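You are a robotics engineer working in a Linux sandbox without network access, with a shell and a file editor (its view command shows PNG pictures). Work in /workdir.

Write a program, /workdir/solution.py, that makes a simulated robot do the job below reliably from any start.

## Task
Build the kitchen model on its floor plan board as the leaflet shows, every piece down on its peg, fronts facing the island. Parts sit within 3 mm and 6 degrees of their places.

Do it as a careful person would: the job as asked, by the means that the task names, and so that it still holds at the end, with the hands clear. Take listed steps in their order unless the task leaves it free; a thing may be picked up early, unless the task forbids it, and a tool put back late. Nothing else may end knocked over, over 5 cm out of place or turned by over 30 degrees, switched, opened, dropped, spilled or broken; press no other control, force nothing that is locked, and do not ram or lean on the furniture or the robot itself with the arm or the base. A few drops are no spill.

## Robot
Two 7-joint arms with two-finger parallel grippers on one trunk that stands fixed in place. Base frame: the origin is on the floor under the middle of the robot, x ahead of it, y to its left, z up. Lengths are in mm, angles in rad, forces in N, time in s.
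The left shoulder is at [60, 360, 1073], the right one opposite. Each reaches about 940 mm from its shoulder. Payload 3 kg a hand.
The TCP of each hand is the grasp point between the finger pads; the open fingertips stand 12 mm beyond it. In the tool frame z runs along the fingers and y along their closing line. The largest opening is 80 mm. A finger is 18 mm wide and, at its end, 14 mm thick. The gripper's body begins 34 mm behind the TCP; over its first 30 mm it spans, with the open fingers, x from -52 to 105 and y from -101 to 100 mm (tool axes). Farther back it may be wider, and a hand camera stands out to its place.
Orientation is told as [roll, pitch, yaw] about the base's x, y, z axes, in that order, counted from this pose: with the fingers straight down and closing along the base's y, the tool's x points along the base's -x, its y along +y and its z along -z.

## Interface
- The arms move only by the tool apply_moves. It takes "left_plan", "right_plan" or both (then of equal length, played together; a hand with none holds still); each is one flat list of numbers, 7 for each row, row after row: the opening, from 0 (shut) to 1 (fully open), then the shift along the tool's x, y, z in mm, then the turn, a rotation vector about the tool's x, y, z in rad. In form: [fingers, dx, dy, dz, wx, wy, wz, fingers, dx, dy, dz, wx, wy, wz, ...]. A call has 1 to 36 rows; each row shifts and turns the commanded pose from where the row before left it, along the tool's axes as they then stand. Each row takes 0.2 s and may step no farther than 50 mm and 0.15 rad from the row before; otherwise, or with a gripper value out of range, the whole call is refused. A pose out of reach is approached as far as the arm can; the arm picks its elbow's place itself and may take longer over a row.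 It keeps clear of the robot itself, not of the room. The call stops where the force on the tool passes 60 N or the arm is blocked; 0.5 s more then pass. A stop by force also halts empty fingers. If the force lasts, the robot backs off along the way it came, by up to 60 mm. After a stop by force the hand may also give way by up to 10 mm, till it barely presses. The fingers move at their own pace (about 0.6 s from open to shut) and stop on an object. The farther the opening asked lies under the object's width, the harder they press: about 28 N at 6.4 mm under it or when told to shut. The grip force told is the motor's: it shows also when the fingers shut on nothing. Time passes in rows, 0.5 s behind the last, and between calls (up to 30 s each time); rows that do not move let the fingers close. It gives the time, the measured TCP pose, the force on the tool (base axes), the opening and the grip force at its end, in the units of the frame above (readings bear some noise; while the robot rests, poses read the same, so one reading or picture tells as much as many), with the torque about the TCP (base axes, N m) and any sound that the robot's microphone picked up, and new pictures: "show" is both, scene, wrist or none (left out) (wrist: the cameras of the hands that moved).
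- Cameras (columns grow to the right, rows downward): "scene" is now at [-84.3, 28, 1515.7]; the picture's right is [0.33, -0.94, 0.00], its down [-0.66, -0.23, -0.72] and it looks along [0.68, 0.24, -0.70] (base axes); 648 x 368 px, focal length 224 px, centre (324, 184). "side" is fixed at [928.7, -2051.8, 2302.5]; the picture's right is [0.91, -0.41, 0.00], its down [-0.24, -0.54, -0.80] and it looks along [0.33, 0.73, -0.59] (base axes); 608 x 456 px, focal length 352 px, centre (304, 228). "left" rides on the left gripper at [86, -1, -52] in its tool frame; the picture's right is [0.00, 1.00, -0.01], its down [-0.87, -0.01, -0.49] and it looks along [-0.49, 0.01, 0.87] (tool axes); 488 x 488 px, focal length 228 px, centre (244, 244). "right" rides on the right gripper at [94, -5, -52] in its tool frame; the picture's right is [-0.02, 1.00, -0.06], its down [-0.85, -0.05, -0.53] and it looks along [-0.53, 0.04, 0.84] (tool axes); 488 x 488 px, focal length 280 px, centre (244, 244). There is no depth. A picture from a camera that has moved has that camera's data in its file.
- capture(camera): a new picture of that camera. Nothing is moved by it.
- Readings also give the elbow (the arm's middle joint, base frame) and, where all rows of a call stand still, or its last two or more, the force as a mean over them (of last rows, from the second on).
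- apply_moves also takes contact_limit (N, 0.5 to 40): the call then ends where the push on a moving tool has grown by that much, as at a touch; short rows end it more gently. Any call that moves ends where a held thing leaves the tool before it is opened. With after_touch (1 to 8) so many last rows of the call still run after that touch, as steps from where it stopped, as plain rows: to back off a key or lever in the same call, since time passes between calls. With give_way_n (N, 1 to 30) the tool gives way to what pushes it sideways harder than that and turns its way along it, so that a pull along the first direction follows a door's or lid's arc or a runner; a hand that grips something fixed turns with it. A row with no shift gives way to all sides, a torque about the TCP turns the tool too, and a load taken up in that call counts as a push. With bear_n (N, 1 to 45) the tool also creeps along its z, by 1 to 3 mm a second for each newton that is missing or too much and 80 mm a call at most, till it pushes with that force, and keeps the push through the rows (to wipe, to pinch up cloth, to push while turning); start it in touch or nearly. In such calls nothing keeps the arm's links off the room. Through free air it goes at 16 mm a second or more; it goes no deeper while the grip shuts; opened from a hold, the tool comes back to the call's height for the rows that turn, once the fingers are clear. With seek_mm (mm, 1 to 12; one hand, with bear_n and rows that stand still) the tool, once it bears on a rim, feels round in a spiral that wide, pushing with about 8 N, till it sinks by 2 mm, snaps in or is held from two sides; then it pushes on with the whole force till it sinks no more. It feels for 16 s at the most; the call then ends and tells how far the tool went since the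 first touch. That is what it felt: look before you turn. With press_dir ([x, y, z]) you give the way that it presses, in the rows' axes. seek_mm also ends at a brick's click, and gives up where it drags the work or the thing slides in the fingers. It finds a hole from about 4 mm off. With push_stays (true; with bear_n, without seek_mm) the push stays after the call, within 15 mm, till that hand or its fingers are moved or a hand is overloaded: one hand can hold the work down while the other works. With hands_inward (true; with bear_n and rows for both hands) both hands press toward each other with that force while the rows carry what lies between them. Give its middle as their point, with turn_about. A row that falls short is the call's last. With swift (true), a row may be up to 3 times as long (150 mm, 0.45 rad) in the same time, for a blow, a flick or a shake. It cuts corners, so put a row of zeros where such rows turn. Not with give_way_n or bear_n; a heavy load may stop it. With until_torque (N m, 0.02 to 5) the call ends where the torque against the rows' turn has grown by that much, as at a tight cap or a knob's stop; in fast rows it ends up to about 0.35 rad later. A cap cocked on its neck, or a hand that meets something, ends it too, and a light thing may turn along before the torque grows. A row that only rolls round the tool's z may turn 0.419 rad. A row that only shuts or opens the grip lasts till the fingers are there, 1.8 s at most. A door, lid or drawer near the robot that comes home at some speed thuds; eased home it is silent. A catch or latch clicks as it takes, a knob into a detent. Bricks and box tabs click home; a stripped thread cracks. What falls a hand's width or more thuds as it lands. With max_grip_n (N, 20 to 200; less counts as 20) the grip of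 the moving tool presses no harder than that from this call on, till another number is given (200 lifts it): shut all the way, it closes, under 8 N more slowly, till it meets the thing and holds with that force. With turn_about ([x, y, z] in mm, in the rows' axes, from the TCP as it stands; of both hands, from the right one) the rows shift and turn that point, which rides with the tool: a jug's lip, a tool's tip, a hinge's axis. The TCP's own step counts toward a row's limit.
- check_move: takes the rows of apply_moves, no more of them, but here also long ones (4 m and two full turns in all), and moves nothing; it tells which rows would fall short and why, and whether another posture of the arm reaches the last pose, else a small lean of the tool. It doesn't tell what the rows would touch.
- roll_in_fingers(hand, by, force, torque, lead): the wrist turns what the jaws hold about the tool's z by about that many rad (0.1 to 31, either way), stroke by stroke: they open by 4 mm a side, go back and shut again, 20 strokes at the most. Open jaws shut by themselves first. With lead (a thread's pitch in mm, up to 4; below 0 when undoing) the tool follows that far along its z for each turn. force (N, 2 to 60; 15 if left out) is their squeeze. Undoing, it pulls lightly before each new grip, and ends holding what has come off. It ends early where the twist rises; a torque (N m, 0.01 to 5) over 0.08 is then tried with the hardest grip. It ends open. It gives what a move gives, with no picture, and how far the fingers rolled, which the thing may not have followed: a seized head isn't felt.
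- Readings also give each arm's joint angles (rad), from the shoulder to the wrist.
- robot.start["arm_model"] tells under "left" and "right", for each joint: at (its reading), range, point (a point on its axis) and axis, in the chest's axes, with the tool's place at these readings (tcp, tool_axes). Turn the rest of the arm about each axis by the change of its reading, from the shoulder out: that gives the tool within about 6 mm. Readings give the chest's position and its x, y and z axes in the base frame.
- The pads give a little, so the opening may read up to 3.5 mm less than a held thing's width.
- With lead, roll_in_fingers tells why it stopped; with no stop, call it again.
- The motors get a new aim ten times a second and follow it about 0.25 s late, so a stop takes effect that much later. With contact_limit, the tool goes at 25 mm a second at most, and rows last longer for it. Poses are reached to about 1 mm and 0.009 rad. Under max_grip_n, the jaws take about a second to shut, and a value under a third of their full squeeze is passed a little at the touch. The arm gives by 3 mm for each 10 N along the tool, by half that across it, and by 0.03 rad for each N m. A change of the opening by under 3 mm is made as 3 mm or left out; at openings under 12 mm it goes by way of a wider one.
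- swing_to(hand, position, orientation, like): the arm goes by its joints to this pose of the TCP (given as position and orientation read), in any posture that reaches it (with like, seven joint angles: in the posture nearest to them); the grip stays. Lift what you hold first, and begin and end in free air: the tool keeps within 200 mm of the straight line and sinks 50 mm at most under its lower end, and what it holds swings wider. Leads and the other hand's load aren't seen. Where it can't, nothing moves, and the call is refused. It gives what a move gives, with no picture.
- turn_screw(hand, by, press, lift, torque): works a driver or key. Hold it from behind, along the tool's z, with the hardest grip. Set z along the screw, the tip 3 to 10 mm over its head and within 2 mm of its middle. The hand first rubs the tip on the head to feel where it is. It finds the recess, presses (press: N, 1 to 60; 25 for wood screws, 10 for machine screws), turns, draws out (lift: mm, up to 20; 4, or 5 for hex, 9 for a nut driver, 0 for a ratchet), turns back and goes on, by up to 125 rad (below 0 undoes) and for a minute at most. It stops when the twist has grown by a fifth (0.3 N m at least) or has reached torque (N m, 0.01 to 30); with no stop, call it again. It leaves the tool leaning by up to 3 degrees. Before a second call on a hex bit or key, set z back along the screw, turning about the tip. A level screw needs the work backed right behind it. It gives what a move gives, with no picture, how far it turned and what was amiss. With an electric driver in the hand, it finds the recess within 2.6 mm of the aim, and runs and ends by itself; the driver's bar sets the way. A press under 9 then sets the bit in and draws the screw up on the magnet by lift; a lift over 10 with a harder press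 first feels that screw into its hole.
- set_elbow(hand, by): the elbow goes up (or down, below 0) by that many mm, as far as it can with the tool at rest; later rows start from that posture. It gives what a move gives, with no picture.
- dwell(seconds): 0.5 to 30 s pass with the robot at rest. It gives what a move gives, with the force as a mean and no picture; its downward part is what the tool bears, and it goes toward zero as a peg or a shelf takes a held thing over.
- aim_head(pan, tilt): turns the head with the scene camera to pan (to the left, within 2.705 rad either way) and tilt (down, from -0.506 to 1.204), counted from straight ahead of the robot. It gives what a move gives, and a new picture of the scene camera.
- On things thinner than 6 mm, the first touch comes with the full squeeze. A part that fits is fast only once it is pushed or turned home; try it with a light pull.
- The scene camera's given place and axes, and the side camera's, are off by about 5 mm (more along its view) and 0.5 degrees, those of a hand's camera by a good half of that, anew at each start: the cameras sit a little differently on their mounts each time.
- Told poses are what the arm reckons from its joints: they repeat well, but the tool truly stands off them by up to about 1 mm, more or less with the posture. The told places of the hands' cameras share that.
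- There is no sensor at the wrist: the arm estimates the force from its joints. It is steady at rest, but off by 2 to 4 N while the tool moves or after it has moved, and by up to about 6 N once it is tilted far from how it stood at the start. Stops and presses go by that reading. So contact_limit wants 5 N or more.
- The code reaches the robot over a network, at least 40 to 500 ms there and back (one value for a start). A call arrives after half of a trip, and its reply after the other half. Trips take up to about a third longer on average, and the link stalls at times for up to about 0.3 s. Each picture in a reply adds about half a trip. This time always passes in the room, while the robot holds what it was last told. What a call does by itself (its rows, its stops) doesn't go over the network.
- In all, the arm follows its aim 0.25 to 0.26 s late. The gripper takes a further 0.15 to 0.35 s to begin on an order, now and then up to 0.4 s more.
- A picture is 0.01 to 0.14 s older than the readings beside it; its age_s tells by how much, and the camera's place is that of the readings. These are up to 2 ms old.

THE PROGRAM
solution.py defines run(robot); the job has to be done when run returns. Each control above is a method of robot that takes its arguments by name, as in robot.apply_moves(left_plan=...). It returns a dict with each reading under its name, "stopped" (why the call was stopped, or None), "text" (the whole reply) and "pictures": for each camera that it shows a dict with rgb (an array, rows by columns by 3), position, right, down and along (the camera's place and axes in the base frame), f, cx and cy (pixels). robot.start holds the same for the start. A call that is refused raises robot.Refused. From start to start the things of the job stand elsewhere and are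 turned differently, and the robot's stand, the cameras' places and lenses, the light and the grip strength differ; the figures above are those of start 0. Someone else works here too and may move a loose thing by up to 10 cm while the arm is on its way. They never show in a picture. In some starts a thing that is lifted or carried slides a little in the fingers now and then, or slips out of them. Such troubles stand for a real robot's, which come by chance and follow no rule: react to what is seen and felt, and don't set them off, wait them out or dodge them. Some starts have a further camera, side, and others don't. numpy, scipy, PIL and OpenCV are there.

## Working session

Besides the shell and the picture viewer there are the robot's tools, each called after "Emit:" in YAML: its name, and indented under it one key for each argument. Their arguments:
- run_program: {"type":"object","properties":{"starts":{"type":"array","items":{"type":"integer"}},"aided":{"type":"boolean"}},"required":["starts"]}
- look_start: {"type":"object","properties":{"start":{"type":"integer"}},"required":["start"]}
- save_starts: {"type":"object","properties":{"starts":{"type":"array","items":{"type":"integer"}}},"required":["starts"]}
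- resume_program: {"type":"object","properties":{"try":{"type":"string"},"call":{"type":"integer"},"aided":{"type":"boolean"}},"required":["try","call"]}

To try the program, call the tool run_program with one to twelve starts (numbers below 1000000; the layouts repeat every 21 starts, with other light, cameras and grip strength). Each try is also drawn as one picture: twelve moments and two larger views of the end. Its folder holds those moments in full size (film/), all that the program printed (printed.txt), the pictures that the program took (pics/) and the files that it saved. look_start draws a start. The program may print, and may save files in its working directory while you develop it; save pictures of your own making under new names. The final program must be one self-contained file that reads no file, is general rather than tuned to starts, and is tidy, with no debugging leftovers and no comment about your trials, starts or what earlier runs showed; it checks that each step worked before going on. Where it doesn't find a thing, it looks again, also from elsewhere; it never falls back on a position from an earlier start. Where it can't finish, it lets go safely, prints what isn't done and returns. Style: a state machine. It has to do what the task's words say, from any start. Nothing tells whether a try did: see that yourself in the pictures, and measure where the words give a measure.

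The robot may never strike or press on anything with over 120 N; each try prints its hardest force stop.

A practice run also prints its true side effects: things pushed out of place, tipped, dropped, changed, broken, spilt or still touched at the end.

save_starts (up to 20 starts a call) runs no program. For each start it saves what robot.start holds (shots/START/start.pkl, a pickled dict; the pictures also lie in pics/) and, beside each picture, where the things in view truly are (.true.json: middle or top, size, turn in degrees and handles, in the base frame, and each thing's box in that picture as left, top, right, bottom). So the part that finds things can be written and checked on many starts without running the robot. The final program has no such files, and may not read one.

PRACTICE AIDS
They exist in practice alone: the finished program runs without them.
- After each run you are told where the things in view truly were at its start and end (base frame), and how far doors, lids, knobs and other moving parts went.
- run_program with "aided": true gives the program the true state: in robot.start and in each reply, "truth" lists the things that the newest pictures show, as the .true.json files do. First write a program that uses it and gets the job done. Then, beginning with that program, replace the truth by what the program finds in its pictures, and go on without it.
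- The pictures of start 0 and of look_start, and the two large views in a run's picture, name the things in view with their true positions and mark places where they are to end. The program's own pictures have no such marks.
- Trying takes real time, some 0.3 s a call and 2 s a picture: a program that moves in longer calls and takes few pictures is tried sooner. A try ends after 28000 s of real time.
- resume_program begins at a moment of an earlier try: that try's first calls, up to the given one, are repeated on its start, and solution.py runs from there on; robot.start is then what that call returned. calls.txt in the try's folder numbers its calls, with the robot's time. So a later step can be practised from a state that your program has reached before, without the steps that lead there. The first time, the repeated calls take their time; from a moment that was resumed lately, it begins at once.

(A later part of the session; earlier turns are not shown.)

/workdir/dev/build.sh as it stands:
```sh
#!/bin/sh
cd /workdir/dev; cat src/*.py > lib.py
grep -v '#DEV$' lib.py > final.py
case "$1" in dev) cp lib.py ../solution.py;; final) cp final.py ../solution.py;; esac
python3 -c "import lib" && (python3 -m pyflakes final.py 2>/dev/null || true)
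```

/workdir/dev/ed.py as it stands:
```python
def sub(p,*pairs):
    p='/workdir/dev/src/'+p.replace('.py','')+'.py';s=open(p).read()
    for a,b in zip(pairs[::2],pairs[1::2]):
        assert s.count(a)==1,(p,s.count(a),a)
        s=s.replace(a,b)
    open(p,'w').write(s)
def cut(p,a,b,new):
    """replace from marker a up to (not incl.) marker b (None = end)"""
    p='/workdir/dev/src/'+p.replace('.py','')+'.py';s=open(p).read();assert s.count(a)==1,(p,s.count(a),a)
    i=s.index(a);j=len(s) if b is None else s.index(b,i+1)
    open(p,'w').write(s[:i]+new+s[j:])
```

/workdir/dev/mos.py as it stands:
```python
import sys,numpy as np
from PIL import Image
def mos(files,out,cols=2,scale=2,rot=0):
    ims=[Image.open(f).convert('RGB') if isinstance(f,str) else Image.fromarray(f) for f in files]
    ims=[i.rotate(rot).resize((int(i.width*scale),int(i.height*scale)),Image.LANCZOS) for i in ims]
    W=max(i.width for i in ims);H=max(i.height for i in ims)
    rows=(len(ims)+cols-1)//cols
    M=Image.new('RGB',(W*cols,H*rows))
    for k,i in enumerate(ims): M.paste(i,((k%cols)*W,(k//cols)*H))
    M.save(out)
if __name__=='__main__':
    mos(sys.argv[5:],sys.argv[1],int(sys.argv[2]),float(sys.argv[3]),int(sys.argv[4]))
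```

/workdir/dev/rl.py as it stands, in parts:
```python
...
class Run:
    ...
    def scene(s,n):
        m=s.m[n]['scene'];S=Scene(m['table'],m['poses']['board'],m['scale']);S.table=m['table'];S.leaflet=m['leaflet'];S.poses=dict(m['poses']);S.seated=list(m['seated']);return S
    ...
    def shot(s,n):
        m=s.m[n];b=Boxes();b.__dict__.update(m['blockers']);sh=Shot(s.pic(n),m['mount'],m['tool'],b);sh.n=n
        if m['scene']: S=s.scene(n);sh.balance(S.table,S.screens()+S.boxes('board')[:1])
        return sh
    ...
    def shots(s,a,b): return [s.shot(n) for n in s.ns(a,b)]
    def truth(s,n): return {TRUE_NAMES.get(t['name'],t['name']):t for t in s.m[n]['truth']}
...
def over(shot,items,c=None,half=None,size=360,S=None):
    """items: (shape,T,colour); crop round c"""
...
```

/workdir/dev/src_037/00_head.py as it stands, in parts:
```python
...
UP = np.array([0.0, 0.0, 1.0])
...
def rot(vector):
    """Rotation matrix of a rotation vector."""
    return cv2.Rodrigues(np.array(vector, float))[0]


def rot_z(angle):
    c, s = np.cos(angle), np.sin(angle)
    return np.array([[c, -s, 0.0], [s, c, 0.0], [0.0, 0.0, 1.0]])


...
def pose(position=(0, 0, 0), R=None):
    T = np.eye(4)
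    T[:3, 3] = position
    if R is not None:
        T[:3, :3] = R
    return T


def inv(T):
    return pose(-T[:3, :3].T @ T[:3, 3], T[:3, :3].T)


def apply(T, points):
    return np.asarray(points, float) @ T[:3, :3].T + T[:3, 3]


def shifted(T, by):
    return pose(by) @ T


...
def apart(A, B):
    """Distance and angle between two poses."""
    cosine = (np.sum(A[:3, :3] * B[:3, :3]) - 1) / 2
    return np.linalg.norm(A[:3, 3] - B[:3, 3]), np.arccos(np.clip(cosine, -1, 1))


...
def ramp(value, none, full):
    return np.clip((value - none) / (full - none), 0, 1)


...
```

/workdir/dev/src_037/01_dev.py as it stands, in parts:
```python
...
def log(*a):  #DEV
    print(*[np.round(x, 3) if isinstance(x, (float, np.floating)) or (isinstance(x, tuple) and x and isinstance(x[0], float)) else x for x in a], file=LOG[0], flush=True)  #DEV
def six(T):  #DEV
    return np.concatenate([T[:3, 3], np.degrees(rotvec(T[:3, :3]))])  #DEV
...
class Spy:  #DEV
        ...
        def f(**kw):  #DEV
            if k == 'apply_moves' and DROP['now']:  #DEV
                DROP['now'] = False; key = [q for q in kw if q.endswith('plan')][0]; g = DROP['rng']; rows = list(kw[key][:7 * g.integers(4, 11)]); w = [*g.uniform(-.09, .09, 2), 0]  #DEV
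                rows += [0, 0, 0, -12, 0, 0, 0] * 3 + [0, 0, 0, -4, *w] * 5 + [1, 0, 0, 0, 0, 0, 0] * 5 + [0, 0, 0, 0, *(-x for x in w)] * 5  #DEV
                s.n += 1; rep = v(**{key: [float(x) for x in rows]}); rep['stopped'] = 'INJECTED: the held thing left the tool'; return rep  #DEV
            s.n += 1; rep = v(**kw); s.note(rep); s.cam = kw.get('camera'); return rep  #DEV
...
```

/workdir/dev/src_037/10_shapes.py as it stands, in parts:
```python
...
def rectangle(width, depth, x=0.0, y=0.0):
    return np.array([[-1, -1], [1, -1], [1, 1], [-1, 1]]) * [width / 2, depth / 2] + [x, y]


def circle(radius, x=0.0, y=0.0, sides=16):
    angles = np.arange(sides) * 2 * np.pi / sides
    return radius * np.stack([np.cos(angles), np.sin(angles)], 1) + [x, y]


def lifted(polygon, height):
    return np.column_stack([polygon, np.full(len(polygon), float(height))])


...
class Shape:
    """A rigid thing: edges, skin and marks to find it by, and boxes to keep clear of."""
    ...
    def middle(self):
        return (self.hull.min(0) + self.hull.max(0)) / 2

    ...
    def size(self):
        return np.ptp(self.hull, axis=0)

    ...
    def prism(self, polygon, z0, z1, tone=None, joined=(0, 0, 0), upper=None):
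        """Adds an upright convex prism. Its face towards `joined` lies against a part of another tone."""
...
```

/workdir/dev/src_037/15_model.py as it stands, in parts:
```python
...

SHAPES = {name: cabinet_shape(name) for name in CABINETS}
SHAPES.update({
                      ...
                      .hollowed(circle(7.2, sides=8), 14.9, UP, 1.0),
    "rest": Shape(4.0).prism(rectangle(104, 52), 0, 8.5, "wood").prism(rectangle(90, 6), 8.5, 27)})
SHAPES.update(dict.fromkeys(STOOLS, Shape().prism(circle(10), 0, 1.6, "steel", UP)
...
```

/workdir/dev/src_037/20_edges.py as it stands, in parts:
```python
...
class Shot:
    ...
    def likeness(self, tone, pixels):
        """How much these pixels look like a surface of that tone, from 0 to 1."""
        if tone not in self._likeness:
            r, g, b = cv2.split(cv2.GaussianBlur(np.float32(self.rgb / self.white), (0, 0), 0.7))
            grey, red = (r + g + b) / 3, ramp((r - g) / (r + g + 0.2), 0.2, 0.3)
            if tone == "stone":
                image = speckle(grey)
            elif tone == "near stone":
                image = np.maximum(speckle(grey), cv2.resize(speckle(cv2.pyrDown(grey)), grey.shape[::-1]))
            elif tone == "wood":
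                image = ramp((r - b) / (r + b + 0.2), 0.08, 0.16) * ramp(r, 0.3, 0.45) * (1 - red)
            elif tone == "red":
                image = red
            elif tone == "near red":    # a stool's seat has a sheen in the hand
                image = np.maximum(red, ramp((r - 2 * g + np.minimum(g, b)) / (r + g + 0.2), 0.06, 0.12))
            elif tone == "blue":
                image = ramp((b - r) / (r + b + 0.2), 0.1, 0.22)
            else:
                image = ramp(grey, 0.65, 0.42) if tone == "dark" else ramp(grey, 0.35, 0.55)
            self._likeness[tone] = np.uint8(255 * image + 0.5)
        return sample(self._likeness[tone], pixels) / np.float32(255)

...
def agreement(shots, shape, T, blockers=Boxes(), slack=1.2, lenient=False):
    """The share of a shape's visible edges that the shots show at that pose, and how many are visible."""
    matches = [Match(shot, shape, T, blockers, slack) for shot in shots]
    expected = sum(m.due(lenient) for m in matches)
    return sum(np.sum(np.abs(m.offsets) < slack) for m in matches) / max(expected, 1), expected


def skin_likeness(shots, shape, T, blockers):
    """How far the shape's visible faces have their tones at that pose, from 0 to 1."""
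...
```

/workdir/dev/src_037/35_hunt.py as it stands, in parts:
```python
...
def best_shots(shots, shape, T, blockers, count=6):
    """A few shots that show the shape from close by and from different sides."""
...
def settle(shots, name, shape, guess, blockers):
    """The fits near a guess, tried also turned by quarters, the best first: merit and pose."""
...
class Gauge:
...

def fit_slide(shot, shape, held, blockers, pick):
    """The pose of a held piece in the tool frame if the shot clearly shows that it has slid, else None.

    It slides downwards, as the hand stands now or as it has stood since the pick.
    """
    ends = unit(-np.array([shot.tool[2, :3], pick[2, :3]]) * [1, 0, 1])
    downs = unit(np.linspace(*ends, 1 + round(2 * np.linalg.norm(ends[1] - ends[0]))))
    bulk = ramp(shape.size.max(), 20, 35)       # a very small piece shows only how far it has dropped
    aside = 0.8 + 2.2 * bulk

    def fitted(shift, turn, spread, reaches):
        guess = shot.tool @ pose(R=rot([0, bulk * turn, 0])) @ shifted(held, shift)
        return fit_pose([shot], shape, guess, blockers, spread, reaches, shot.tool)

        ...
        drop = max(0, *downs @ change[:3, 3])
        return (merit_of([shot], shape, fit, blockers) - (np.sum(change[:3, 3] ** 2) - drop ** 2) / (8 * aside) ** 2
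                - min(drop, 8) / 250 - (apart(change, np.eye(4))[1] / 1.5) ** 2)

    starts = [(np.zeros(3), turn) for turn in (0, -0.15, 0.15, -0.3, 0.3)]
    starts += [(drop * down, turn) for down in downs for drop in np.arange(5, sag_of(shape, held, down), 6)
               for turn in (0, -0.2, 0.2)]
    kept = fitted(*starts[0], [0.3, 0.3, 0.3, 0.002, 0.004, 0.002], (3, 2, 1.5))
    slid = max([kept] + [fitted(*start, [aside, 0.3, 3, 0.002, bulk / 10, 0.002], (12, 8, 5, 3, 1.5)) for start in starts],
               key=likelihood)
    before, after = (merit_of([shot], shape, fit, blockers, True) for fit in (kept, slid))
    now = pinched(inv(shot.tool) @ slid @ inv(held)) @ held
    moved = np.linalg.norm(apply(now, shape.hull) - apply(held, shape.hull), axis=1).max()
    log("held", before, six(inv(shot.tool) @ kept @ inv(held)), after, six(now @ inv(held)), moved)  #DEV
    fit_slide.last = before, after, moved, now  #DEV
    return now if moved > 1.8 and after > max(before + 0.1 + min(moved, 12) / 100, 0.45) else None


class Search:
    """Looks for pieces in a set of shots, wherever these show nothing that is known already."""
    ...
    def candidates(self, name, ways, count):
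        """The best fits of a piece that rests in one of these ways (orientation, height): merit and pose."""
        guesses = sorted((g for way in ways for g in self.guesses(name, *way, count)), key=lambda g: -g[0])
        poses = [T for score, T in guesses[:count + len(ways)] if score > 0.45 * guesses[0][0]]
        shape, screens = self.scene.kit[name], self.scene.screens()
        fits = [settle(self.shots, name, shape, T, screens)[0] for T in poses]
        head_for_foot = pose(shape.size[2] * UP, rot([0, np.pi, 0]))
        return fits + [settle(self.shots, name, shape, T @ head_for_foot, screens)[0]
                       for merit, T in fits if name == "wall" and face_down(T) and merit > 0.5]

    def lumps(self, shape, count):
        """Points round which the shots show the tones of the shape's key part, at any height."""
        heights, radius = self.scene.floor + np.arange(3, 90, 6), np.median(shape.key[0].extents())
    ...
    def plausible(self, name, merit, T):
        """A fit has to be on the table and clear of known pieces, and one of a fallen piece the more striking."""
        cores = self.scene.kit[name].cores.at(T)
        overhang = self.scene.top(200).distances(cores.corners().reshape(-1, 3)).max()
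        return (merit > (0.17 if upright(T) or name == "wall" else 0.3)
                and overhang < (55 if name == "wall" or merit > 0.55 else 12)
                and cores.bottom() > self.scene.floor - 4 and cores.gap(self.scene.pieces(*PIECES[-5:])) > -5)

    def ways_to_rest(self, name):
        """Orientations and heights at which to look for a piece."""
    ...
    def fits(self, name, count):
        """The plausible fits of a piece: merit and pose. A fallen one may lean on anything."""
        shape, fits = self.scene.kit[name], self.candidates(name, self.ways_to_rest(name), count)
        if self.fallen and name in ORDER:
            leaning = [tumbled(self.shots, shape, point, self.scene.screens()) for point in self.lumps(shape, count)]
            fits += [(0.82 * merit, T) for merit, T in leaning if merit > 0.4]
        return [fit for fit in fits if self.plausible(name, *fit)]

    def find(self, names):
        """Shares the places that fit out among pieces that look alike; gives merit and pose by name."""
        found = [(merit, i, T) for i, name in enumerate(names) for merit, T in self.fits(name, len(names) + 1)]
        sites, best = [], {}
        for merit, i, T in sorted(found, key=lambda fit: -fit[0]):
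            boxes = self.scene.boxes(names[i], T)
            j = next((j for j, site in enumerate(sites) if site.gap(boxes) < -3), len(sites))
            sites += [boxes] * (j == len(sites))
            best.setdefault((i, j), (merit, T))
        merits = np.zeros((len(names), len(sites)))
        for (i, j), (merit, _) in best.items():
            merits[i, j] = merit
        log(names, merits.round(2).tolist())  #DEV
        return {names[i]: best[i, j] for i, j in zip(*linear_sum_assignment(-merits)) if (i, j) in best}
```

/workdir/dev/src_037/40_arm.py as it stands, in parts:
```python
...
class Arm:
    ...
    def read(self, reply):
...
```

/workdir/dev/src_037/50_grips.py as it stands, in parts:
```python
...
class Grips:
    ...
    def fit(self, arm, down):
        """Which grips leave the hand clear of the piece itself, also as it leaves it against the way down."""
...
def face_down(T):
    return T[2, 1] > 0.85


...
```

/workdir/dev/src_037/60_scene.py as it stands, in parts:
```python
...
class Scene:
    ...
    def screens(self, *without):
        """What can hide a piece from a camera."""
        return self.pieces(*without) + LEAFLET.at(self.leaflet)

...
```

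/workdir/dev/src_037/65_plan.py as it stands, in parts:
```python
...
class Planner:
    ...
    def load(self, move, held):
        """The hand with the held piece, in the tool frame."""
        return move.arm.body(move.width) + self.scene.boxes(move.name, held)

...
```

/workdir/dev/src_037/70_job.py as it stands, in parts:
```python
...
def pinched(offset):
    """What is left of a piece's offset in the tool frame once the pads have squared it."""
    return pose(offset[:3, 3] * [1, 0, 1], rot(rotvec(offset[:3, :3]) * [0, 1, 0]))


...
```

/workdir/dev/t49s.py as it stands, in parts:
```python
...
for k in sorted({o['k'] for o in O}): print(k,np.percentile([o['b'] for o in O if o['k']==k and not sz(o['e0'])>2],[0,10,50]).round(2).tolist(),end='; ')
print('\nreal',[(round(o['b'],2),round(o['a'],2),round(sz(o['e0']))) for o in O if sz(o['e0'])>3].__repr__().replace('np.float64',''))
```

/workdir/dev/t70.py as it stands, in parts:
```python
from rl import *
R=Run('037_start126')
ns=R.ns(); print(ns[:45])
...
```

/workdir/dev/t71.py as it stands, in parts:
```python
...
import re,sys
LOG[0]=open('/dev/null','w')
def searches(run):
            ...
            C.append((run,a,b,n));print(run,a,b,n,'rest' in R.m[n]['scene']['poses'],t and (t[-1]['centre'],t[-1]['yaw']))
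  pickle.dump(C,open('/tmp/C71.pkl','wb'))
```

```bash
cd /workdir/dev; cat > t72.py <<'E'
from rl import *
import sys
LOG[0]=open('/dev/null','w')
C=pickle.load(open('/tmp/C71.pkl','rb'))
C=[c for c in C if c[0] in ('037_start126',) or (c[1]<70 and c[0][:3] in ('019','025','037'))]
for run,a,b,n in C[int(sys.argv[1])::2]:
    R=Run(run);S=R.scene(n);old=S.poses.pop('rest',None);shots=R.shots(a,b)
    s=Search(shots,S,a>100);shape=S.kit['rest'];out=[];t=time.time()
    for cnt in (2,10):
        F=sorted(s.candidates('rest',s.ways_to_rest('rest'),cnt),key=lambda f:-f[0])
        out.append([(round(m,2),int(s.plausible('rest',m,T)),None if old is None else round(apart(T,old)[0])) for m,T in F[:2]])
    m,T=F[0];sh=best_shots(shots,shape,T,S.screens(),7)
    print(run,a,str(out).replace('np.float64',''),six(T)[[0,1,5]],'agree',np.round(agreement(sh,shape,T,S.screens()),2),'skin %.2f'%skin_likeness(sh,shape,T,S.screens()),round(time.time()-t),flush=True)
E
export OMP_NUM_THREADS=1; (python3 t72.py 0 > /tmp/a.txt 2>&1 & python3 t72.py 1 > /tmp/b.txt 2>&1; wait); cat /tmp/a.txt /tmp/b.txt | sort
```

```text
019_start20 56 [[((0.59), 1, 7), ((0.0), 0, 70)], [((0.59), 1, 7), ((0.11), 0, 27)]] [621.59 321.67 131.8 ] agree [  0.64 470.  ] skin 0.93 1
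019_start21 59 [[((0.07), 0, 11), ((0.02), 0, 30)], [((0.07), 0, 11), ((0.02), 0, 30)]] [782.36 417.21  59.18] agree [  0.31 172.  ] skin 0.42 2
019_start22 57 [[((0.61), 1, 0), ((0.23), 1, 23)], [((0.61), 1, 0), ((0.34), 1, 20)]] [806.98 328.77  58.46] agree [  0.75 271.  ] skin 0.80 2
019_start26 56 [[((0.74), 1, 0), ((0.21), 1, 31)], [((0.74), 1, 0), ((0.21), 1, 31)]] [873.49 453.62  55.68] agree [  0.72 398.  ] skin 0.91 2
019_start29 59 [[((0.67), 1, 0), ((0.28), 1, 24)], [((0.67), 1, 0), ((0.3), 1, 18)]] [831.54 436.98  90.82] agree [  0.74 448.  ] skin 0.89 1
019_start34 56 [[((0.58), 1, 0), ((0.22), 1, 19)], [((0.58), 1, 0), ((0.29), 0, 23)]] [559.64 307.36  62.91] agree [  0.86 466.  ] skin 0.72 2
019_start35 56 [[((0.56), 1, 0), ((0.05), 0, 18)], [((0.56), 1, 0), ((0.31), 1, 16)]] [879.99 358.64 140.24] agree [  0.58 451.  ] skin 0.97 2
025_start83 56 [[((0.61), 1, 0), ((0.01), 0, 59)], [((0.61), 1, 0), ((0.18), 1, 29)]] [646.13 316.94  85.8 ] agree [  0.67 414.  ] skin 0.91 1
025_start85 60 [[((0.51), 1, 0), ((0.04), 0, 19)], [((0.51), 1, 0), ((0.17), 1, 20)]] [807.18 329.84  57.97] agree [  0.74 351.  ] skin 0.71 1
025_start89 60 [[((0.69), 1, 1), ((0.0), 0, 81)], [((0.69), 1, 1), ((0.26), 1, 25)]] [875.   454.15  56.19] agree [  0.77 435.  ] skin 0.95 2
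037_start125 56 [[((0.54), 1, 0), ((0.0), 0, 57)], [((0.54), 1, 0), ((0.12), 0, 20)]] [618.83 328.01 132.73] agree [  0.58 474.  ] skin 0.90 1
037_start126 438 [[((0.1), 0, None), ((0.0), 0, None)], [((0.75), 1, None), ((0.1), 0, None)]] [772.93 597.11  89.51] agree [  0.94 226.  ] skin 0.81 1
037_start126 470 [[((0.75), 1, None), ((0.0), 0, None)], [((0.75), 1, None), ((0.15), 0, None)]] [773.4  597.86  89.33] agree [  0.9 206. ] skin 0.82 1
037_start126 497 [[((0.08), 0, None), ((0.0), 0, None)], [((0.79), 1, None), ((0.13), 0, None)]] [773.94 597.79  89.31] agree [  0.97 175.  ] skin 0.82 1
037_start126 523 [[((0.81), 1, 0), ((0.0), 0, 51)], [((0.81), 1, 0), ((0.16), 0, 16)]] [773.56 598.42  89.15] agree [  0.91 214.  ] skin 0.85 1
037_start126 56 [[((0.09), 0, None), ((0.0), 0, None)], [((0.09), 0, None), ((0.01), 0, None)]] [791.55 410.84  59.92] agree [  0.81 274.  ] skin 0.36 2
037_start126 573 [[((0.81), 1, 0), ((0.0), 0, 55)], [((0.81), 1, 0), ((0.23), 1, 9)]] [767.22 599.04  88.74] agree [  0.91 206.  ] skin 0.82 1
037_start126 611 [[((0.0), 0, 71), ((0.0), 0, 42)], [((0.85), 1, 0), ((0.09), 0, 37)]] [695.85 601.76  98.89] agree [  0.98 205.  ] skin 0.86 1
037_start126 667 [[((0.78), 1, None), ((0.08), 0, None)], [((0.78), 1, None), ((0.13), 0, None)]] [645.85 591.37  96.86] agree [  0.96 249.  ] skin 0.81 1
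037_start126 715 [[((0.8), 1, None), ((0.0), 0, None)], [((0.8), 1, None), ((0.08), 0, None)]] [646.64 591.47  96.4 ] agree [  0.94 214.  ] skin 0.88 1
037_start126 743 [[((0.8), 1, None), ((0.0), 0, None)], [((0.8), 1, None), ((0.8), 1, None)]] [645.79 591.34  97.4 ] agree [  0.92 218.  ] skin 0.85 1
037_start126 769 [[((0.6), 0, None), ((0.0), 0, None)], [((0.6), 0, None), ((0.08), 0, None)]] [647.11 591.56  96.32] agree [  0.79 234.  ] skin 0.75 1
037_start126 803 [[((0.62), 1, 0), ((0.0), 0, 68)], [((0.62), 1, 0), ((0.11), 0, 23)]] [729.74 603.31  82.19] agree [  0.93 286.  ] skin 0.72 1
037_start126 838 [[((0.82), 1, 0), ((0.0), 0, 59)], [((0.82), 1, 0), ((0.42), 1, 16)]] [556.74 578.88  82.93] agree [  0.89 197.  ] skin 0.87 1
037_start126 878 [[((0.78), 1, 0), ((0.0), 0, 51)], [((0.78), 1, 0), ((0.21), 1, 33)]] [556.44 573.88  83.59] agree [  0.85 388.  ] skin 0.92 1
037_start126 914 [[((0.84), 1, 0), ((0.03), 0, 37)], [((0.84), 1, 0), ((0.36), 1, 23)]] [555.88 573.64  83.49] agree [  0.93 485.  ] skin 0.99 1
037_start127 57 [[((0.7), 1, 0), ((0.29), 1, 21)], [((0.7), 1, 0), ((0.48), 0, 19)]] [805.88 328.57  57.72] agree [  0.85 280.  ] skin 0.82 1
```

```bash
cd /workdir/dev; cat > t73.py <<'E'
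from rl import *
LOG[0]=open('/dev/null','w')
ims=[]
for run,a,b,n,g in (('037_start126',56,159,162,(791.55,410.84,59.9)),('019_start21',59,144,147,(791.55,410.84,59.9))):
    R=Run(run);S=R.scene(n);S.poses.pop('rest',None);shots=R.shots(a,b);shape=S.kit['rest']
    T=pose((g[0],g[1],S.floor),rot_z(np.radians(g[2])))
    m,T=settle(shots,'rest',shape,T,S.screens())[0]
    sh=best_shots(shots,shape,T,S.screens(),7);print(run,m,six(T),agreement(sh,shape,T,S.screens()),[round(skin_likeness([s],shape,T,S.screens()),2) for s in sh])
    ims+=[over(s,[(shape,T,(0,255,0),S.screens())],T[:3,3],90,300) for s in sh[:5]]
mos(ims,'/tmp/o.png',5,1)
E
python3 t73.py
```

```text
037_start126 0.08197720223733025 [791.51 410.74 735.85   0.     0.    59.62] (np.float64(0.8175182481751825), 274) [np.float64(0.23), np.float64(0.38), np.float64(0.28), np.float64(0.69), np.float64(0.79), np.float64(0.25), np.float64(0.54)]
019_start21 0.2988963373321577 [791.51 411.68 737.3    0.     0.    59.79] (np.float64(0.8571428571428571), 154) [np.float64(0.69), np.float64(0.75), np.float64(0.59), np.float64(0.35), np.float64(0.35)]
```

View /tmp/o.png

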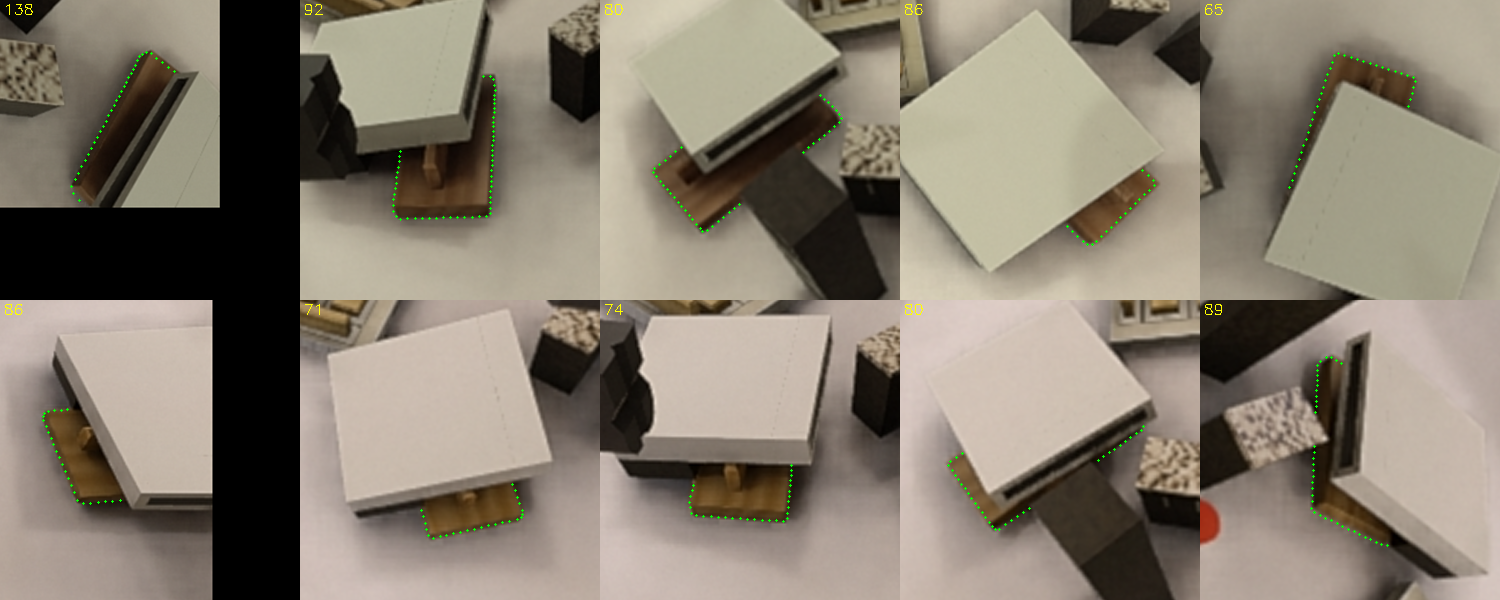

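```bash
cd /workdir/dev; sed -n 1,110p src/10_shapes.py
```

```text
# ---------------------------------------------------------------- shapes

def rectangle(width, depth, x=0.0, y=0.0):
    return np.array([[-1, -1], [1, -1], [1, 1], [-1, 1]]) * [width / 2, depth / 2] + [x, y]


def circle(radius, x=0.0, y=0.0, sides=16):
    angles = np.arange(sides) * 2 * np.pi / sides
    return radius * np.stack([np.cos(angles), np.sin(angles)], 1) + [x, y]


def lifted(polygon, height):
    return np.column_stack([polygon, np.full(len(polygon), float(height))])


def spread_over(corners, step):
    """Points spread over a flat convex face."""
    if len(corners) > 4:
        middle = corners.mean(0)
        return np.concatenate([[middle], 0.7 * corners[::2] + 0.3 * middle, 0.4 * corners[1::2] + 0.6 * middle])
    a, b, c, d = corners
    across, upward = (max(1, round(np.linalg.norm(side) / step)) for side in (b - a, d - a))
    return np.array([(1 - v) * (a + u * (b - a)) + v * (d + u * (c - d))
                     for u in (np.arange(across) + 0.5) / across for v in (np.arange(upward) + 0.5) / upward])


class Shape:
    """A rigid thing: edges, skin and marks to find it by, and boxes to keep clear of."""

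    def __init__(self, spacing=3.0):
        self.spacing = spacing
        self.boxes, self.cores = Boxes(), Boxes()
        self.samples = np.zeros((0, 6, 3))      # point, tangent, two face normals, two ways into those faces
        self.tones = np.zeros(0, "U5")
        self.skin, self.skin_tones = np.zeros((0, 2, 3)), np.zeros(0, "U5")     # point and normal
        self.marks = None                       # points of a printed face, its normal, and which points are light
        self.hollows = np.zeros((0, 4, 3))      # a point on a hollow's rim, one on its wall, and their normals
        self.key = None                         # the box and tone of its most telling part
        self.hull = np.zeros((0, 3))

    @property
    def middle(self):
        return (self.hull.min(0) + self.hull.max(0)) / 2

    @property
    def size(self):
        return np.ptp(self.hull, axis=0)

    def scaled(self, factor):
        other = copy.copy(self)
        other.boxes, other.cores, other.hull = self.boxes.scaled(factor), self.cores.scaled(factor), self.hull * factor
        other.samples, other.skin = self.samples.copy(), self.skin.copy()
        other.samples[:, 0] *= factor
        other.skin[:, 0] *= factor
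        other.hollows = self.hollows * [[factor], [factor], [1], [1]]
        other.marks = self.marks and (self.marks[0] * factor, *self.marks[1:])
        other.key = self.key and (self.key[0].scaled(factor), self.key[1])
        return other

    def bearing(self, parts):
        """A shape that also has the edges of these parts (shape, pose)."""
        whole = copy.copy(self)
        for shape, T in parts:
            samples = shape.samples @ T[:3, :3].T
            samples[:, 0] += T[:3, 3]
            whole.samples, whole.tones = np.concatenate([whole.samples, samples]), np.concatenate([whole.tones, shape.tones])
            whole.cores += shape.cores.at(T)
        return whole

    def resting(self, R, position):
        """The pose with that orientation whose lowest point is at the position's height, its middle above it."""
        offset = R @ self.middle
        offset[2] = (self.hull @ R[2]).min()
        return pose(position - offset, R)

    def edge(self, a, b, faces, tone):
        """Adds an edge between two faces (normal, middle); a face with a zero normal never counts."""
        faces = sorted(faces, key=lambda face: not face[0].any())
        count = max(1, int(round(np.linalg.norm(b - a) / self.spacing)))
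        tangent = unit(b - a)
        ways = [unit(middle - a - tangent * (tangent @ (middle - a))) for _, middle in faces]
        rows = [[a + (b - a) * (i + 0.5) / count, tangent, faces[0][0], faces[1][0], *ways] for i in range(count)]
        self.samples = np.concatenate([self.samples, rows])
        self.tones = np.concatenate([self.tones, [tone] * count])

    def cover(self, points, normal, tone):
        self.skin = np.concatenate([self.skin, [[point, normal] for point in points]])
        self.skin_tones = np.concatenate([self.skin_tones, [tone] * len(points)])

    def uncover(self, which):
        self.skin, self.skin_tones = self.skin[~which], self.skin_tones[~which]

    def prism(self, polygon, z0, z1, tone=None, joined=(0, 0, 0), upper=None):
        """Adds an upright convex prism. Its face towards `joined` lies against a part of another tone."""
        low, high = lifted(polygon, z0), lifted(polygon if upper is None else upper, z1)
        (x0, y0, _), (x1, y1, _) = np.minimum(low, high).min(0), np.maximum(low, high).max(0)
        box = Boxes.spanning((x0, x1, y0, y1, z0, z1))
        self.boxes += box
        self.hull = np.concatenate([self.hull, low, high])
        inner = np.minimum(np.ptp(low, axis=0), np.ptp(high, axis=0))[:2] / 2
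        for shares in [(1, 1)] if len(low) == 4 else [(0.7, 0.7)] + [(0.92, 0.42), (0.42, 0.92)] * (tone == "red"):
            self.cores += Boxes(box.centres, box.axes, [*(inner * shares - 0.3), (z1 - z0) / 2 - 0.1])
        if not tone:
            return self
        quads = np.stack([low, np.roll(low, -1, 0), np.roll(high, -1, 0), high], 1)
        faces = []
        for corners in (*quads, low[::-1], high):
            normal = unit(np.cross(corners[1] - corners[0], corners[-1] - corners[0]))
```

```bash
cd /workdir/dev; python3 - <<'E'
from ed import *
sub('15_model', '''    "rest": Shape(4.0).prism(rectangle(104, 52), 0, 8.5, "wood").prism(rectangle(90, 6), 8.5, 27)})''', '''    "rest": rest_shape()})''')
sub('15_model', '''SHAPES = {name: cabinet_shape''', '''def rest_shape():
    shape = Shape(4.0).prism(rectangle(104, 52), 0, 8.5, "wood").prism(rectangle(90, 6), 8.5, 27)
    shape.skin_tones = np.full(len(shape.skin), "shaded wood")
    return shape


SHAPES = {name: cabinet_shape''')
sub('20_edges', '''            elif tone == "red":
                image = red
''', '''            elif tone == "shaded wood":
                image = ramp((r - b) / (r + b + 0.1), 0.1, 0.2)
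            elif tone == "red":
                image = red
''')
sub('35_hunt', '''        found = [(merit, i, T) for i, name in enumerate(names) for merit, T in self.fits(name, len(names) + 1)]
''', '''        count = 10 if names == ["rest"] else len(names) + 1
        found = [(merit, i, T) for i, name in enumerate(names) for merit, T in self.fits(name, count)]
''')
E
sh build.sh; export OMP_NUM_THREADS=1; (python3 t72.py 0 > /tmp/a.txt 2>&1 & python3 t72.py 1 > /tmp/b.txt 2>&1; wait); cat /tmp/a.txt /tmp/b.txt | sort | cut -c1-150
```

```text
019_start20 56 [[((0.59), 1, 7), ((0.15), 0, 20)], [((0.59), 1, 7), ((0.25), 1, 24)]] [621.59 321.67 131.8 ] agree [  0.64 470.  ] skin 0.92 2
019_start21 59 [[((0.19), 1, 11), ((0.07), 0, 30)], [((0.19), 1, 11), ((0.1), 0, 27)]] [782.36 417.21  59.18] agree [  0.31 172.  ] skin 0.63 2
019_start22 57 [[((0.67), 1, 0), ((0.33), 1, 23)], [((0.67), 1, 0), ((0.43), 1, 22)]] [806.98 328.77  58.46] agree [  0.75 271.  ] skin 0.97 2
019_start26 56 [[((0.74), 1, 0), ((0.3), 1, 26)], [((0.74), 1, 0), ((0.39), 1, 24)]] [873.49 453.62  55.68] agree [  0.72 398.  ] skin 0.98 2
019_start29 59 [[((0.67), 1, 0), ((0.28), 1, 23)], [((0.67), 1, 0), ((0.29), 1, 18)]] [831.54 436.98  90.82] agree [  0.74 448.  ] skin 0.88 1
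019_start34 56 [[((0.77), 1, 0), ((0.5), 0, 23)], [((0.77), 1, 0), ((0.5), 0, 23)]] [559.64 307.36  62.91] agree [  0.86 466.  ] skin 0.99 2
019_start35 56 [[((0.55), 1, 0), ((0.46), 1, 15)], [((0.55), 1, 0), ((0.46), 1, 15)]] [879.92 358.57 140.28] agree [  0.58 451.  ] skin 0.96 2
025_start83 56 [[((0.43), 1, 8), ((0.36), 1, 8)], [((0.43), 1, 8), ((0.36), 1, 8)]] [645.73 324.6   86.56] agree [  0.46 393.  ] skin 0.97 2
025_start85 60 [[((0.68), 1, 0), ((0.27), 1, 20)], [((0.68), 1, 0), ((0.42), 1, 18)]] [807.18 329.84  57.97] agree [  0.74 351.  ] skin 0.94 2
025_start89 60 [[((0.69), 1, 1), ((0.26), 1, 25)], [((0.69), 1, 1), ((0.28), 1, 25)]] [875.   454.15  56.19] agree [  0.77 435.  ] skin 0.95 2
037_start125 56 [[((0.54), 1, 0), ((0.06), 0, 19)], [((0.54), 1, 0), ((0.31), 1, 19)]] [618.83 328.01 132.73] agree [  0.58 474.  ] skin 0.95 2
037_start126 438 [[((0.81), 1, None), ((0.13), 0, None)], [((0.81), 1, None), ((0.2), 1, None)]] [772.94 597.1   89.53] agree [  0.93 226.  ] skin 0.9
037_start126 470 [[((0.8), 1, None), ((0.01), 0, None)], [((0.8), 1, None), ((0.2), 1, None)]] [773.4  597.87  89.33] agree [  0.9 206. ] skin 0.93 1
037_start126 497 [[((0.83), 1, None), ((0.12), 0, None)], [((0.83), 1, None), ((0.15), 0, None)]] [773.94 597.79  89.31] agree [  0.97 175.  ] skin 0.
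037_start126 523 [[((0.81), 1, 0), ((0.11), 0, 37)], [((0.81), 1, 0), ((0.2), 1, 16)]] [773.56 598.42  89.15] agree [  0.91 214.  ] skin 0.94 1
037_start126 56 [[((0.76), 1, None), ((0.26), 1, None)], [((0.76), 1, None), ((0.47), 0, None)]] [791.55 410.84  59.92] agree [  0.81 274.  ] skin 0.9
037_start126 573 [[((0.83), 1, 0), ((0.17), 0, 37)], [((0.83), 1, 0), ((0.24), 1, 9)]] [767.22 599.04  88.74] agree [  0.91 206.  ] skin 0.96 1
037_start126 611 [[((0.85), 1, 0), ((0.11), 0, 37)], [((0.85), 1, 0), ((0.11), 0, 37)]] [695.85 601.76  98.89] agree [  0.98 205.  ] skin 0.94 1
037_start126 667 [[((0.84), 1, None), ((0.22), 1, None)], [((0.86), 1, None), ((0.84), 1, None)]] [645.78 591.39  96.77] agree [  0.95 250.  ] skin 0.
037_start126 715 [[((0.8), 1, None), ((0.1), 0, None)], [((0.8), 1, None), ((0.29), 1, None)]] [646.64 591.47  96.4 ] agree [  0.94 214.  ] skin 0.96 
037_start126 743 [[((0.82), 1, None), ((0.1), 0, None)], [((0.82), 1, None), ((0.8), 1, None)]] [646.24 591.53  96.96] agree [  0.94 217.  ] skin 0.95
037_start126 769 [[((0.73), 0, None), ((0.1), 0, None)], [((0.73), 0, None), ((0.1), 0, None)]] [647.53 591.64  95.86] agree [  0.81 234.  ] skin 0.86
037_start126 803 [[((0.81), 1, 0), ((0.11), 0, 36)], [((0.81), 1, 0), ((0.46), 0, 37)]] [729.74 603.31  82.19] agree [  0.93 286.  ] skin 0.93 1
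037_start126 838 [[((0.82), 1, 0), ((0.09), 0, 37)], [((0.82), 1, 0), ((0.46), 1, 16)]] [556.74 578.88  82.93] agree [  0.89 197.  ] skin 0.95 1
037_start126 878 [[((0.78), 1, 0), ((0.31), 1, 23)], [((0.78), 1, 0), ((0.37), 1, 22)]] [556.44 573.88  83.59] agree [  0.85 388.  ] skin 0.95 1
037_start126 914 [[((0.84), 1, 0), ((0.35), 1, 23)], [((0.84), 1, 0), ((0.35), 1, 23)]] [555.88 573.64  83.49] agree [  0.93 485.  ] skin 0.98 1
037_start127 57 [[((0.74), 1, 0), ((0.38), 1, 21)], [((0.74), 1, 0), ((0.54), 0, 19)]] [805.88 328.57  57.72] agree [  0.85 280.  ] skin 0.99 2
```

```bash
cd /workdir/dev; python3 - <<'E'
from ed import *
sub('35_hunt', '''        head_for_foot = pose(shape.size[2] * UP, rot([0, np.pi, 0]))
        return fits + [settle(self.shots, name, shape, T @ head_for_foot, screens)[0]
                       for merit, T in fits if name == "wall" and face_down(T) and merit > 0.5]
''', '''        head_for_foot = pose(shape.size[2] * UP, rot([0, np.pi, 0]))
        twins = [T @ head_for_foot for merit, T in fits if name == "wall" and face_down(T) and merit > 0.5]
        if name == "rest" and fits:
            twins = [max(fits, key=lambda fit: fit[0])[1] @ pose(step) for step in lifted(circle(10, sides=8), 0)]
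        return fits + [settle(self.shots, name, shape, T, screens)[0] for T in twins]
''')
E
sed -i 's/s=Search(shots,S,a>100);/w=S.poses.pop("wall");s=Search(shots,S,a>100);S.poses["wall"]=w;/; s/for cnt in (2,10)/for cnt in (10,)/' t72.py
sh build.sh; export OMP_NUM_THREADS=1; (python3 t72.py 0 > /tmp/a.txt 2>&1 & python3 t72.py 1 > /tmp/b.txt 2>&1; wait); cat /tmp/a.txt /tmp/b.txt | sort | cut -c1-42 | paste - - -; grep -l "^move.* 0\.[2-6][0-9]*$" ../runs/0[123]*/log.txt; grep -h "^move.* 0\.[2-6][0-9]*$" ../runs/0[23]*/log.txt | cut -c1-200
```

```text
019_start20 56 [[((0.59), 1, 7), ((0.59), 	019_start21 59 [[((0.72), 1, 1), ((0.7), 1	019_start22 57 [[((0.68), 1, 1), ((0.68), 
019_start26 56 [[((0.72), 1, 0), ((0.65), 	019_start29 59 [[((0.69), 1, 2), ((0.67), 	019_start34 56 [[((0.77), 1, 0), ((0.57), 
019_start35 56 [[((0.55), 1, 0), ((0.47), 	025_start83 56 [[((0.62), 1, 0), ((0.49), 	025_start85 60 [[((0.67), 1, 0), ((0.67), 
025_start89 60 [[((0.69), 1, 1), ((0.6), 1	037_start125 56 [[((0.57), 1, 7), ((0.54),	037_start126 438 [[((0.82), 1, None), ((0.
037_start126 470 [[((0.8), 1, None), ((0.4	037_start126 497 [[((0.83), 1, None), ((0.	037_start126 523 [[((0.81), 1, 0), ((0.64)
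037_start126 56 [[((0.77), 1, None), ((0.7	037_start126 573 [[((0.83), 1, 0), ((0.42)	037_start126 611 [[((0.85), 1, 0), ((0.77)
037_start126 667 [[((0.84), 1, None), ((0.	037_start126 715 [[((0.81), 1, None), ((0.	037_start126 743 [[((0.82), 1, None), ((0.
037_start126 769 [[((0.74), 0, None), ((0.	037_start126 803 [[((0.82), 1, 0), ((0.82)	037_start126 838 [[((0.82), 1, 0), ((0.82)
037_start126 878 [[((0.78), 1, 0), ((0.49)	037_start126 914 [[((0.84), 1, 0), ((0.84)	037_start127 57 [[((0.74), 1, 0), ((0.55),
../runs/013_start10/log.txt
../runs/013_start18/log.txt
../runs/013_start4/log.txt
../runs/014_start18/log.txt
../runs/016_start18/log.txt
../runs/020_start46/log.txt
../runs/025_start81/log.txt
../runs/025_start82/log.txt
../runs/025_start88/log.txt
../runs/037_start123/log.txt
../runs/037_start124/log.txt
move drawers left tool [269.44 494.31 776.64] [-0.37  0.34 -0.87] 24.229 52.325 grip [ 0.    0.   38.37] to [601.93 161.44 737.33] False 0.52
move wall left tool [415.16 469.85 836.51] [ 0.05  0.49 -0.87] 29.387 74.845 grip [  0.    -6.86 101.29] to [666.5  224.15 759.87] True 0.52
move wall left tool [887.73 349.35 833.8 ] [ 0.33 -0.1  -0.94] 29.944 76.287 grip [ 0.   -6.99 91.34] to [798.94 169.53 759.63] True 0.35
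move drawers left tool [269.13 493.69 777.14] [-0.37  0.34 -0.87] 24.212 52.302 grip [ 0.    0.   38.34] to [478.14 282.5  737.86] False 0.52
move wall left tool [416.43 470.08 836.78] [-0.21  0.51 -0.84] 29.38 79.685 grip [  0.91  -6.86 101.15] to [665.76 224.6  760.27] True 0.52
move wall left tool [887.8  348.74 834.17] [ 0.33 -0.09 -0.94] 29.949 76.297 grip [ 0.   -6.99 91.35] to [799.62 168.48 760.  ] True 0.35
```

```bash
cd /workdir/dev; cat > t74.py <<'E'
from rl import *
import re
LOG[0]=open('/dev/null','w')
def cases():
  for run in '013_start18 014_start18 016_start18 020_start46 025_start81 025_start82 025_start88 037_start123 037_start124'.split():
    L=open(f'/workdir/runs/{run}/log.txt').read().split('\n');R=Run(run)
    for i,l in enumerate(L):
        m=re.match(r'move (.*?) (left|right) tool.* 0\.[2-6]\d*$',l)
        if m:
            j=next((j for j in range(i,len(L)) if L[j].startswith(('== CARRY','== SEARCH'))),None)
            if j is None or 'SEARCH' in L[j]: continue
            last=[int(x.split()[1]) for x in L[i:j] if x.startswith('  pic')][-1]
            k=next((k for k in range(j+1,len(L)) if L[k].startswith('==')),len(L))
            for n in [int(x.split()[1]) for x in L[j:k] if x.startswith('  pic')]: yield run,R,m[1],n,R.m[last]['tool']
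if __name__=='__main__':
  ims=[]
  for run,R,name,n,pick in cases():
    S=R.scene(n);sh=R.shot(n);shape=S.kit[name];held=inv(sh.tool)@S.poses[name];scr=S.screens(name);t=R.truth(n).get(name)
    r=fit_slide(sh,shape,held,scr,pick);a=fit_slide.last
    r2=fit_slide(sh,shape,held,scr,pick,True);b=fit_slide.last
    def err(h):
        T=sh.tool@(held if h is None else h); return t and ((apply(T,shape.middle)-t['centre']).round(1),round(np.degrees(np.arccos(min(1,T[2,2]))),1),t['tilt'])
    print(run,name,n,'%.2f %.2f %.2f'%(a[0],a[1],b[1]),err(r),'|',r2 is not None,six(b[3]@inv(held)).round(1),err(r2))
    ims.append(over(sh,[(shape,sh.tool@a[3],(255,0,0),scr),(shape,sh.tool@b[3],(0,255,0),scr)],S.middle(name),75,320))
  mos(ims,'/tmp/o.png',5,1)
E
python3 - <<'E'
from ed import *
sub('35_hunt','''def fit_slide(shot, shape, held, blockers, pick):''','''def fit_slide(shot, shape, held, blockers, pick, tipped=False):''')
sub('35_hunt','''    It slides downwards, as the hand stands now or as it has stood since the pick.
''','''    It slides downwards, as the hand stands now or as it has stood since the pick.
    A piece that was tipped into the grip may also be jammed askew between the pads.
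''')
sub('35_hunt','''    def fitted(shift, turn, spread, reaches):
        guess = shot.tool @ pose(R=rot([0, bulk * turn, 0])) @ shifted(held, shift)''','''    def fitted(shift, turn, spread, reaches, skew=0.0):
        guess = shot.tool @ pose(R=rot([skew, bulk * turn, 0])) @ shifted(held, shift)''')
sub('35_hunt','''    slid = max([kept] + [fitted(*start, [aside, 0.3, 3, 0.002, bulk / 10, 0.002], (12, 8, 5, 3, 1.5)) for start in starts],
               key=likelihood)
''','''    spread = [aside, 0.3 + 0.7 * tipped, 3, 0.002 + 0.05 * tipped, bulk / 10, 0.002]
    slid = max([kept] + [fitted(*start, spread, (12, 8, 5, 3, 1.5), skew) for start in starts
                         for skew in ((0, -0.1, 0.1) if tipped else (0,))], key=likelihood)
''')
sub('35_hunt','''    now = pinched(inv(shot.tool) @ slid @ inv(held)) @ held
''','''    now = inv(shot.tool) @ slid if tipped else pinched(inv(shot.tool) @ slid @ inv(held)) @ held
''')
E
sh build.sh; python3 t74.py 2>&1 | sed 's/array//g; s/np.float64//g'
```

```text
016_start18 wall 186 0.40 0.51 0.81 (([-4.2, -1.8,  4.4]), (0.1), 5) | True [-1.5 -0.4  5.2 -5.  -0.1 -1.1] (([-0.5, -0.4, -0.9]), (5.0), 5)
020_start46 drawers 246 0.86 0.95 1.02 (([ 0.5, -0.7, -1.4]), (0.2), 1) | True [ 0.3  0.1 -0.9 -1.   1.  -0. ] (([-0.1, -0.3, -0.5]), (1.4), 1)
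025_start81 wall 340 0.89 0.90 0.89 (([-0.3, -0.6, -1.2]), (0.4), 1) | False [ 0.1 -0.1 -0.7 -0.2  0.1 -0.1] (([-0.3, -0.6, -1.2]), (0.4), 1)
025_start81 wall 343 0.90 0.90 0.91 (([-0.3, -0.4, -1. ]), (0.4), 1) | False [ 0.2 -0.2 -0.6 -0.2  0.1 -0.1] (([-0.3, -0.4, -1. ]), (0.4), 1)
025_start82 wall 412 0.56 0.63 0.87 (([-1. ,  0.3,  0.1]), (0.4), 2) | True [-0.5  0.7  0.8 -1.7  0.2 -0.1] (([ 0.8,  0.2, -0.6]), (1.8), 2)
025_start82 wall 415 0.57 0.65 0.87 (([-1.7,  0.8,  0.2]), (0.5), 2) | True [-0.7  0.6  1.1 -1.4 -0.  -0. ] (([-0.1,  0.3, -0.9]), (1.6), 2)
025_start88 drawers 260 0.95 0.97 1.03 (([ 0.9, -0.7, -1.4]), (0.1), 1) | False [-0.1 -0.2 -0.5 -1.   0.6  0. ] (([ 0.9, -0.7, -1.4]), (0.1), 1)
037_start123 wall 404 0.25 0.49 0.80 (([-4.7, -0.4, -0.9]), (0.1), 6) | True [-1.2 -0.8  5.8 -5.8  0.2 -1.5] (([-0.4,  0.7, -0.3]), (6.0), 6)
037_start123 wall 407 0.49 0.49 0.88 (([-4.9, -1.1, -0.5]), (0.1), 6) | True [-0.6 -1.2 -0.1 -5.8 -0.3 -1.5] (([-0.4,  0. , -0.3]), (6.0), 6)
037_start124 wall 413 0.52 0.68 0.87 (([-0.6, -0.1,  0.2]), (0.5), 1) | True [-0.7  0.3  2.  -1.3  0.3  0.1] (([ 0.6, -0.1,  0.1]), (1.4), 1)
037_start124 wall 416 0.59 0.71 0.89 (([-0.9, -0.6, -0.1]), (0.1), 1) | True [-0.   0.6  0.2 -1.3 -0.2  0. ] (([ 0.6, -0.6, -0.3]), (1.2), 1)
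```

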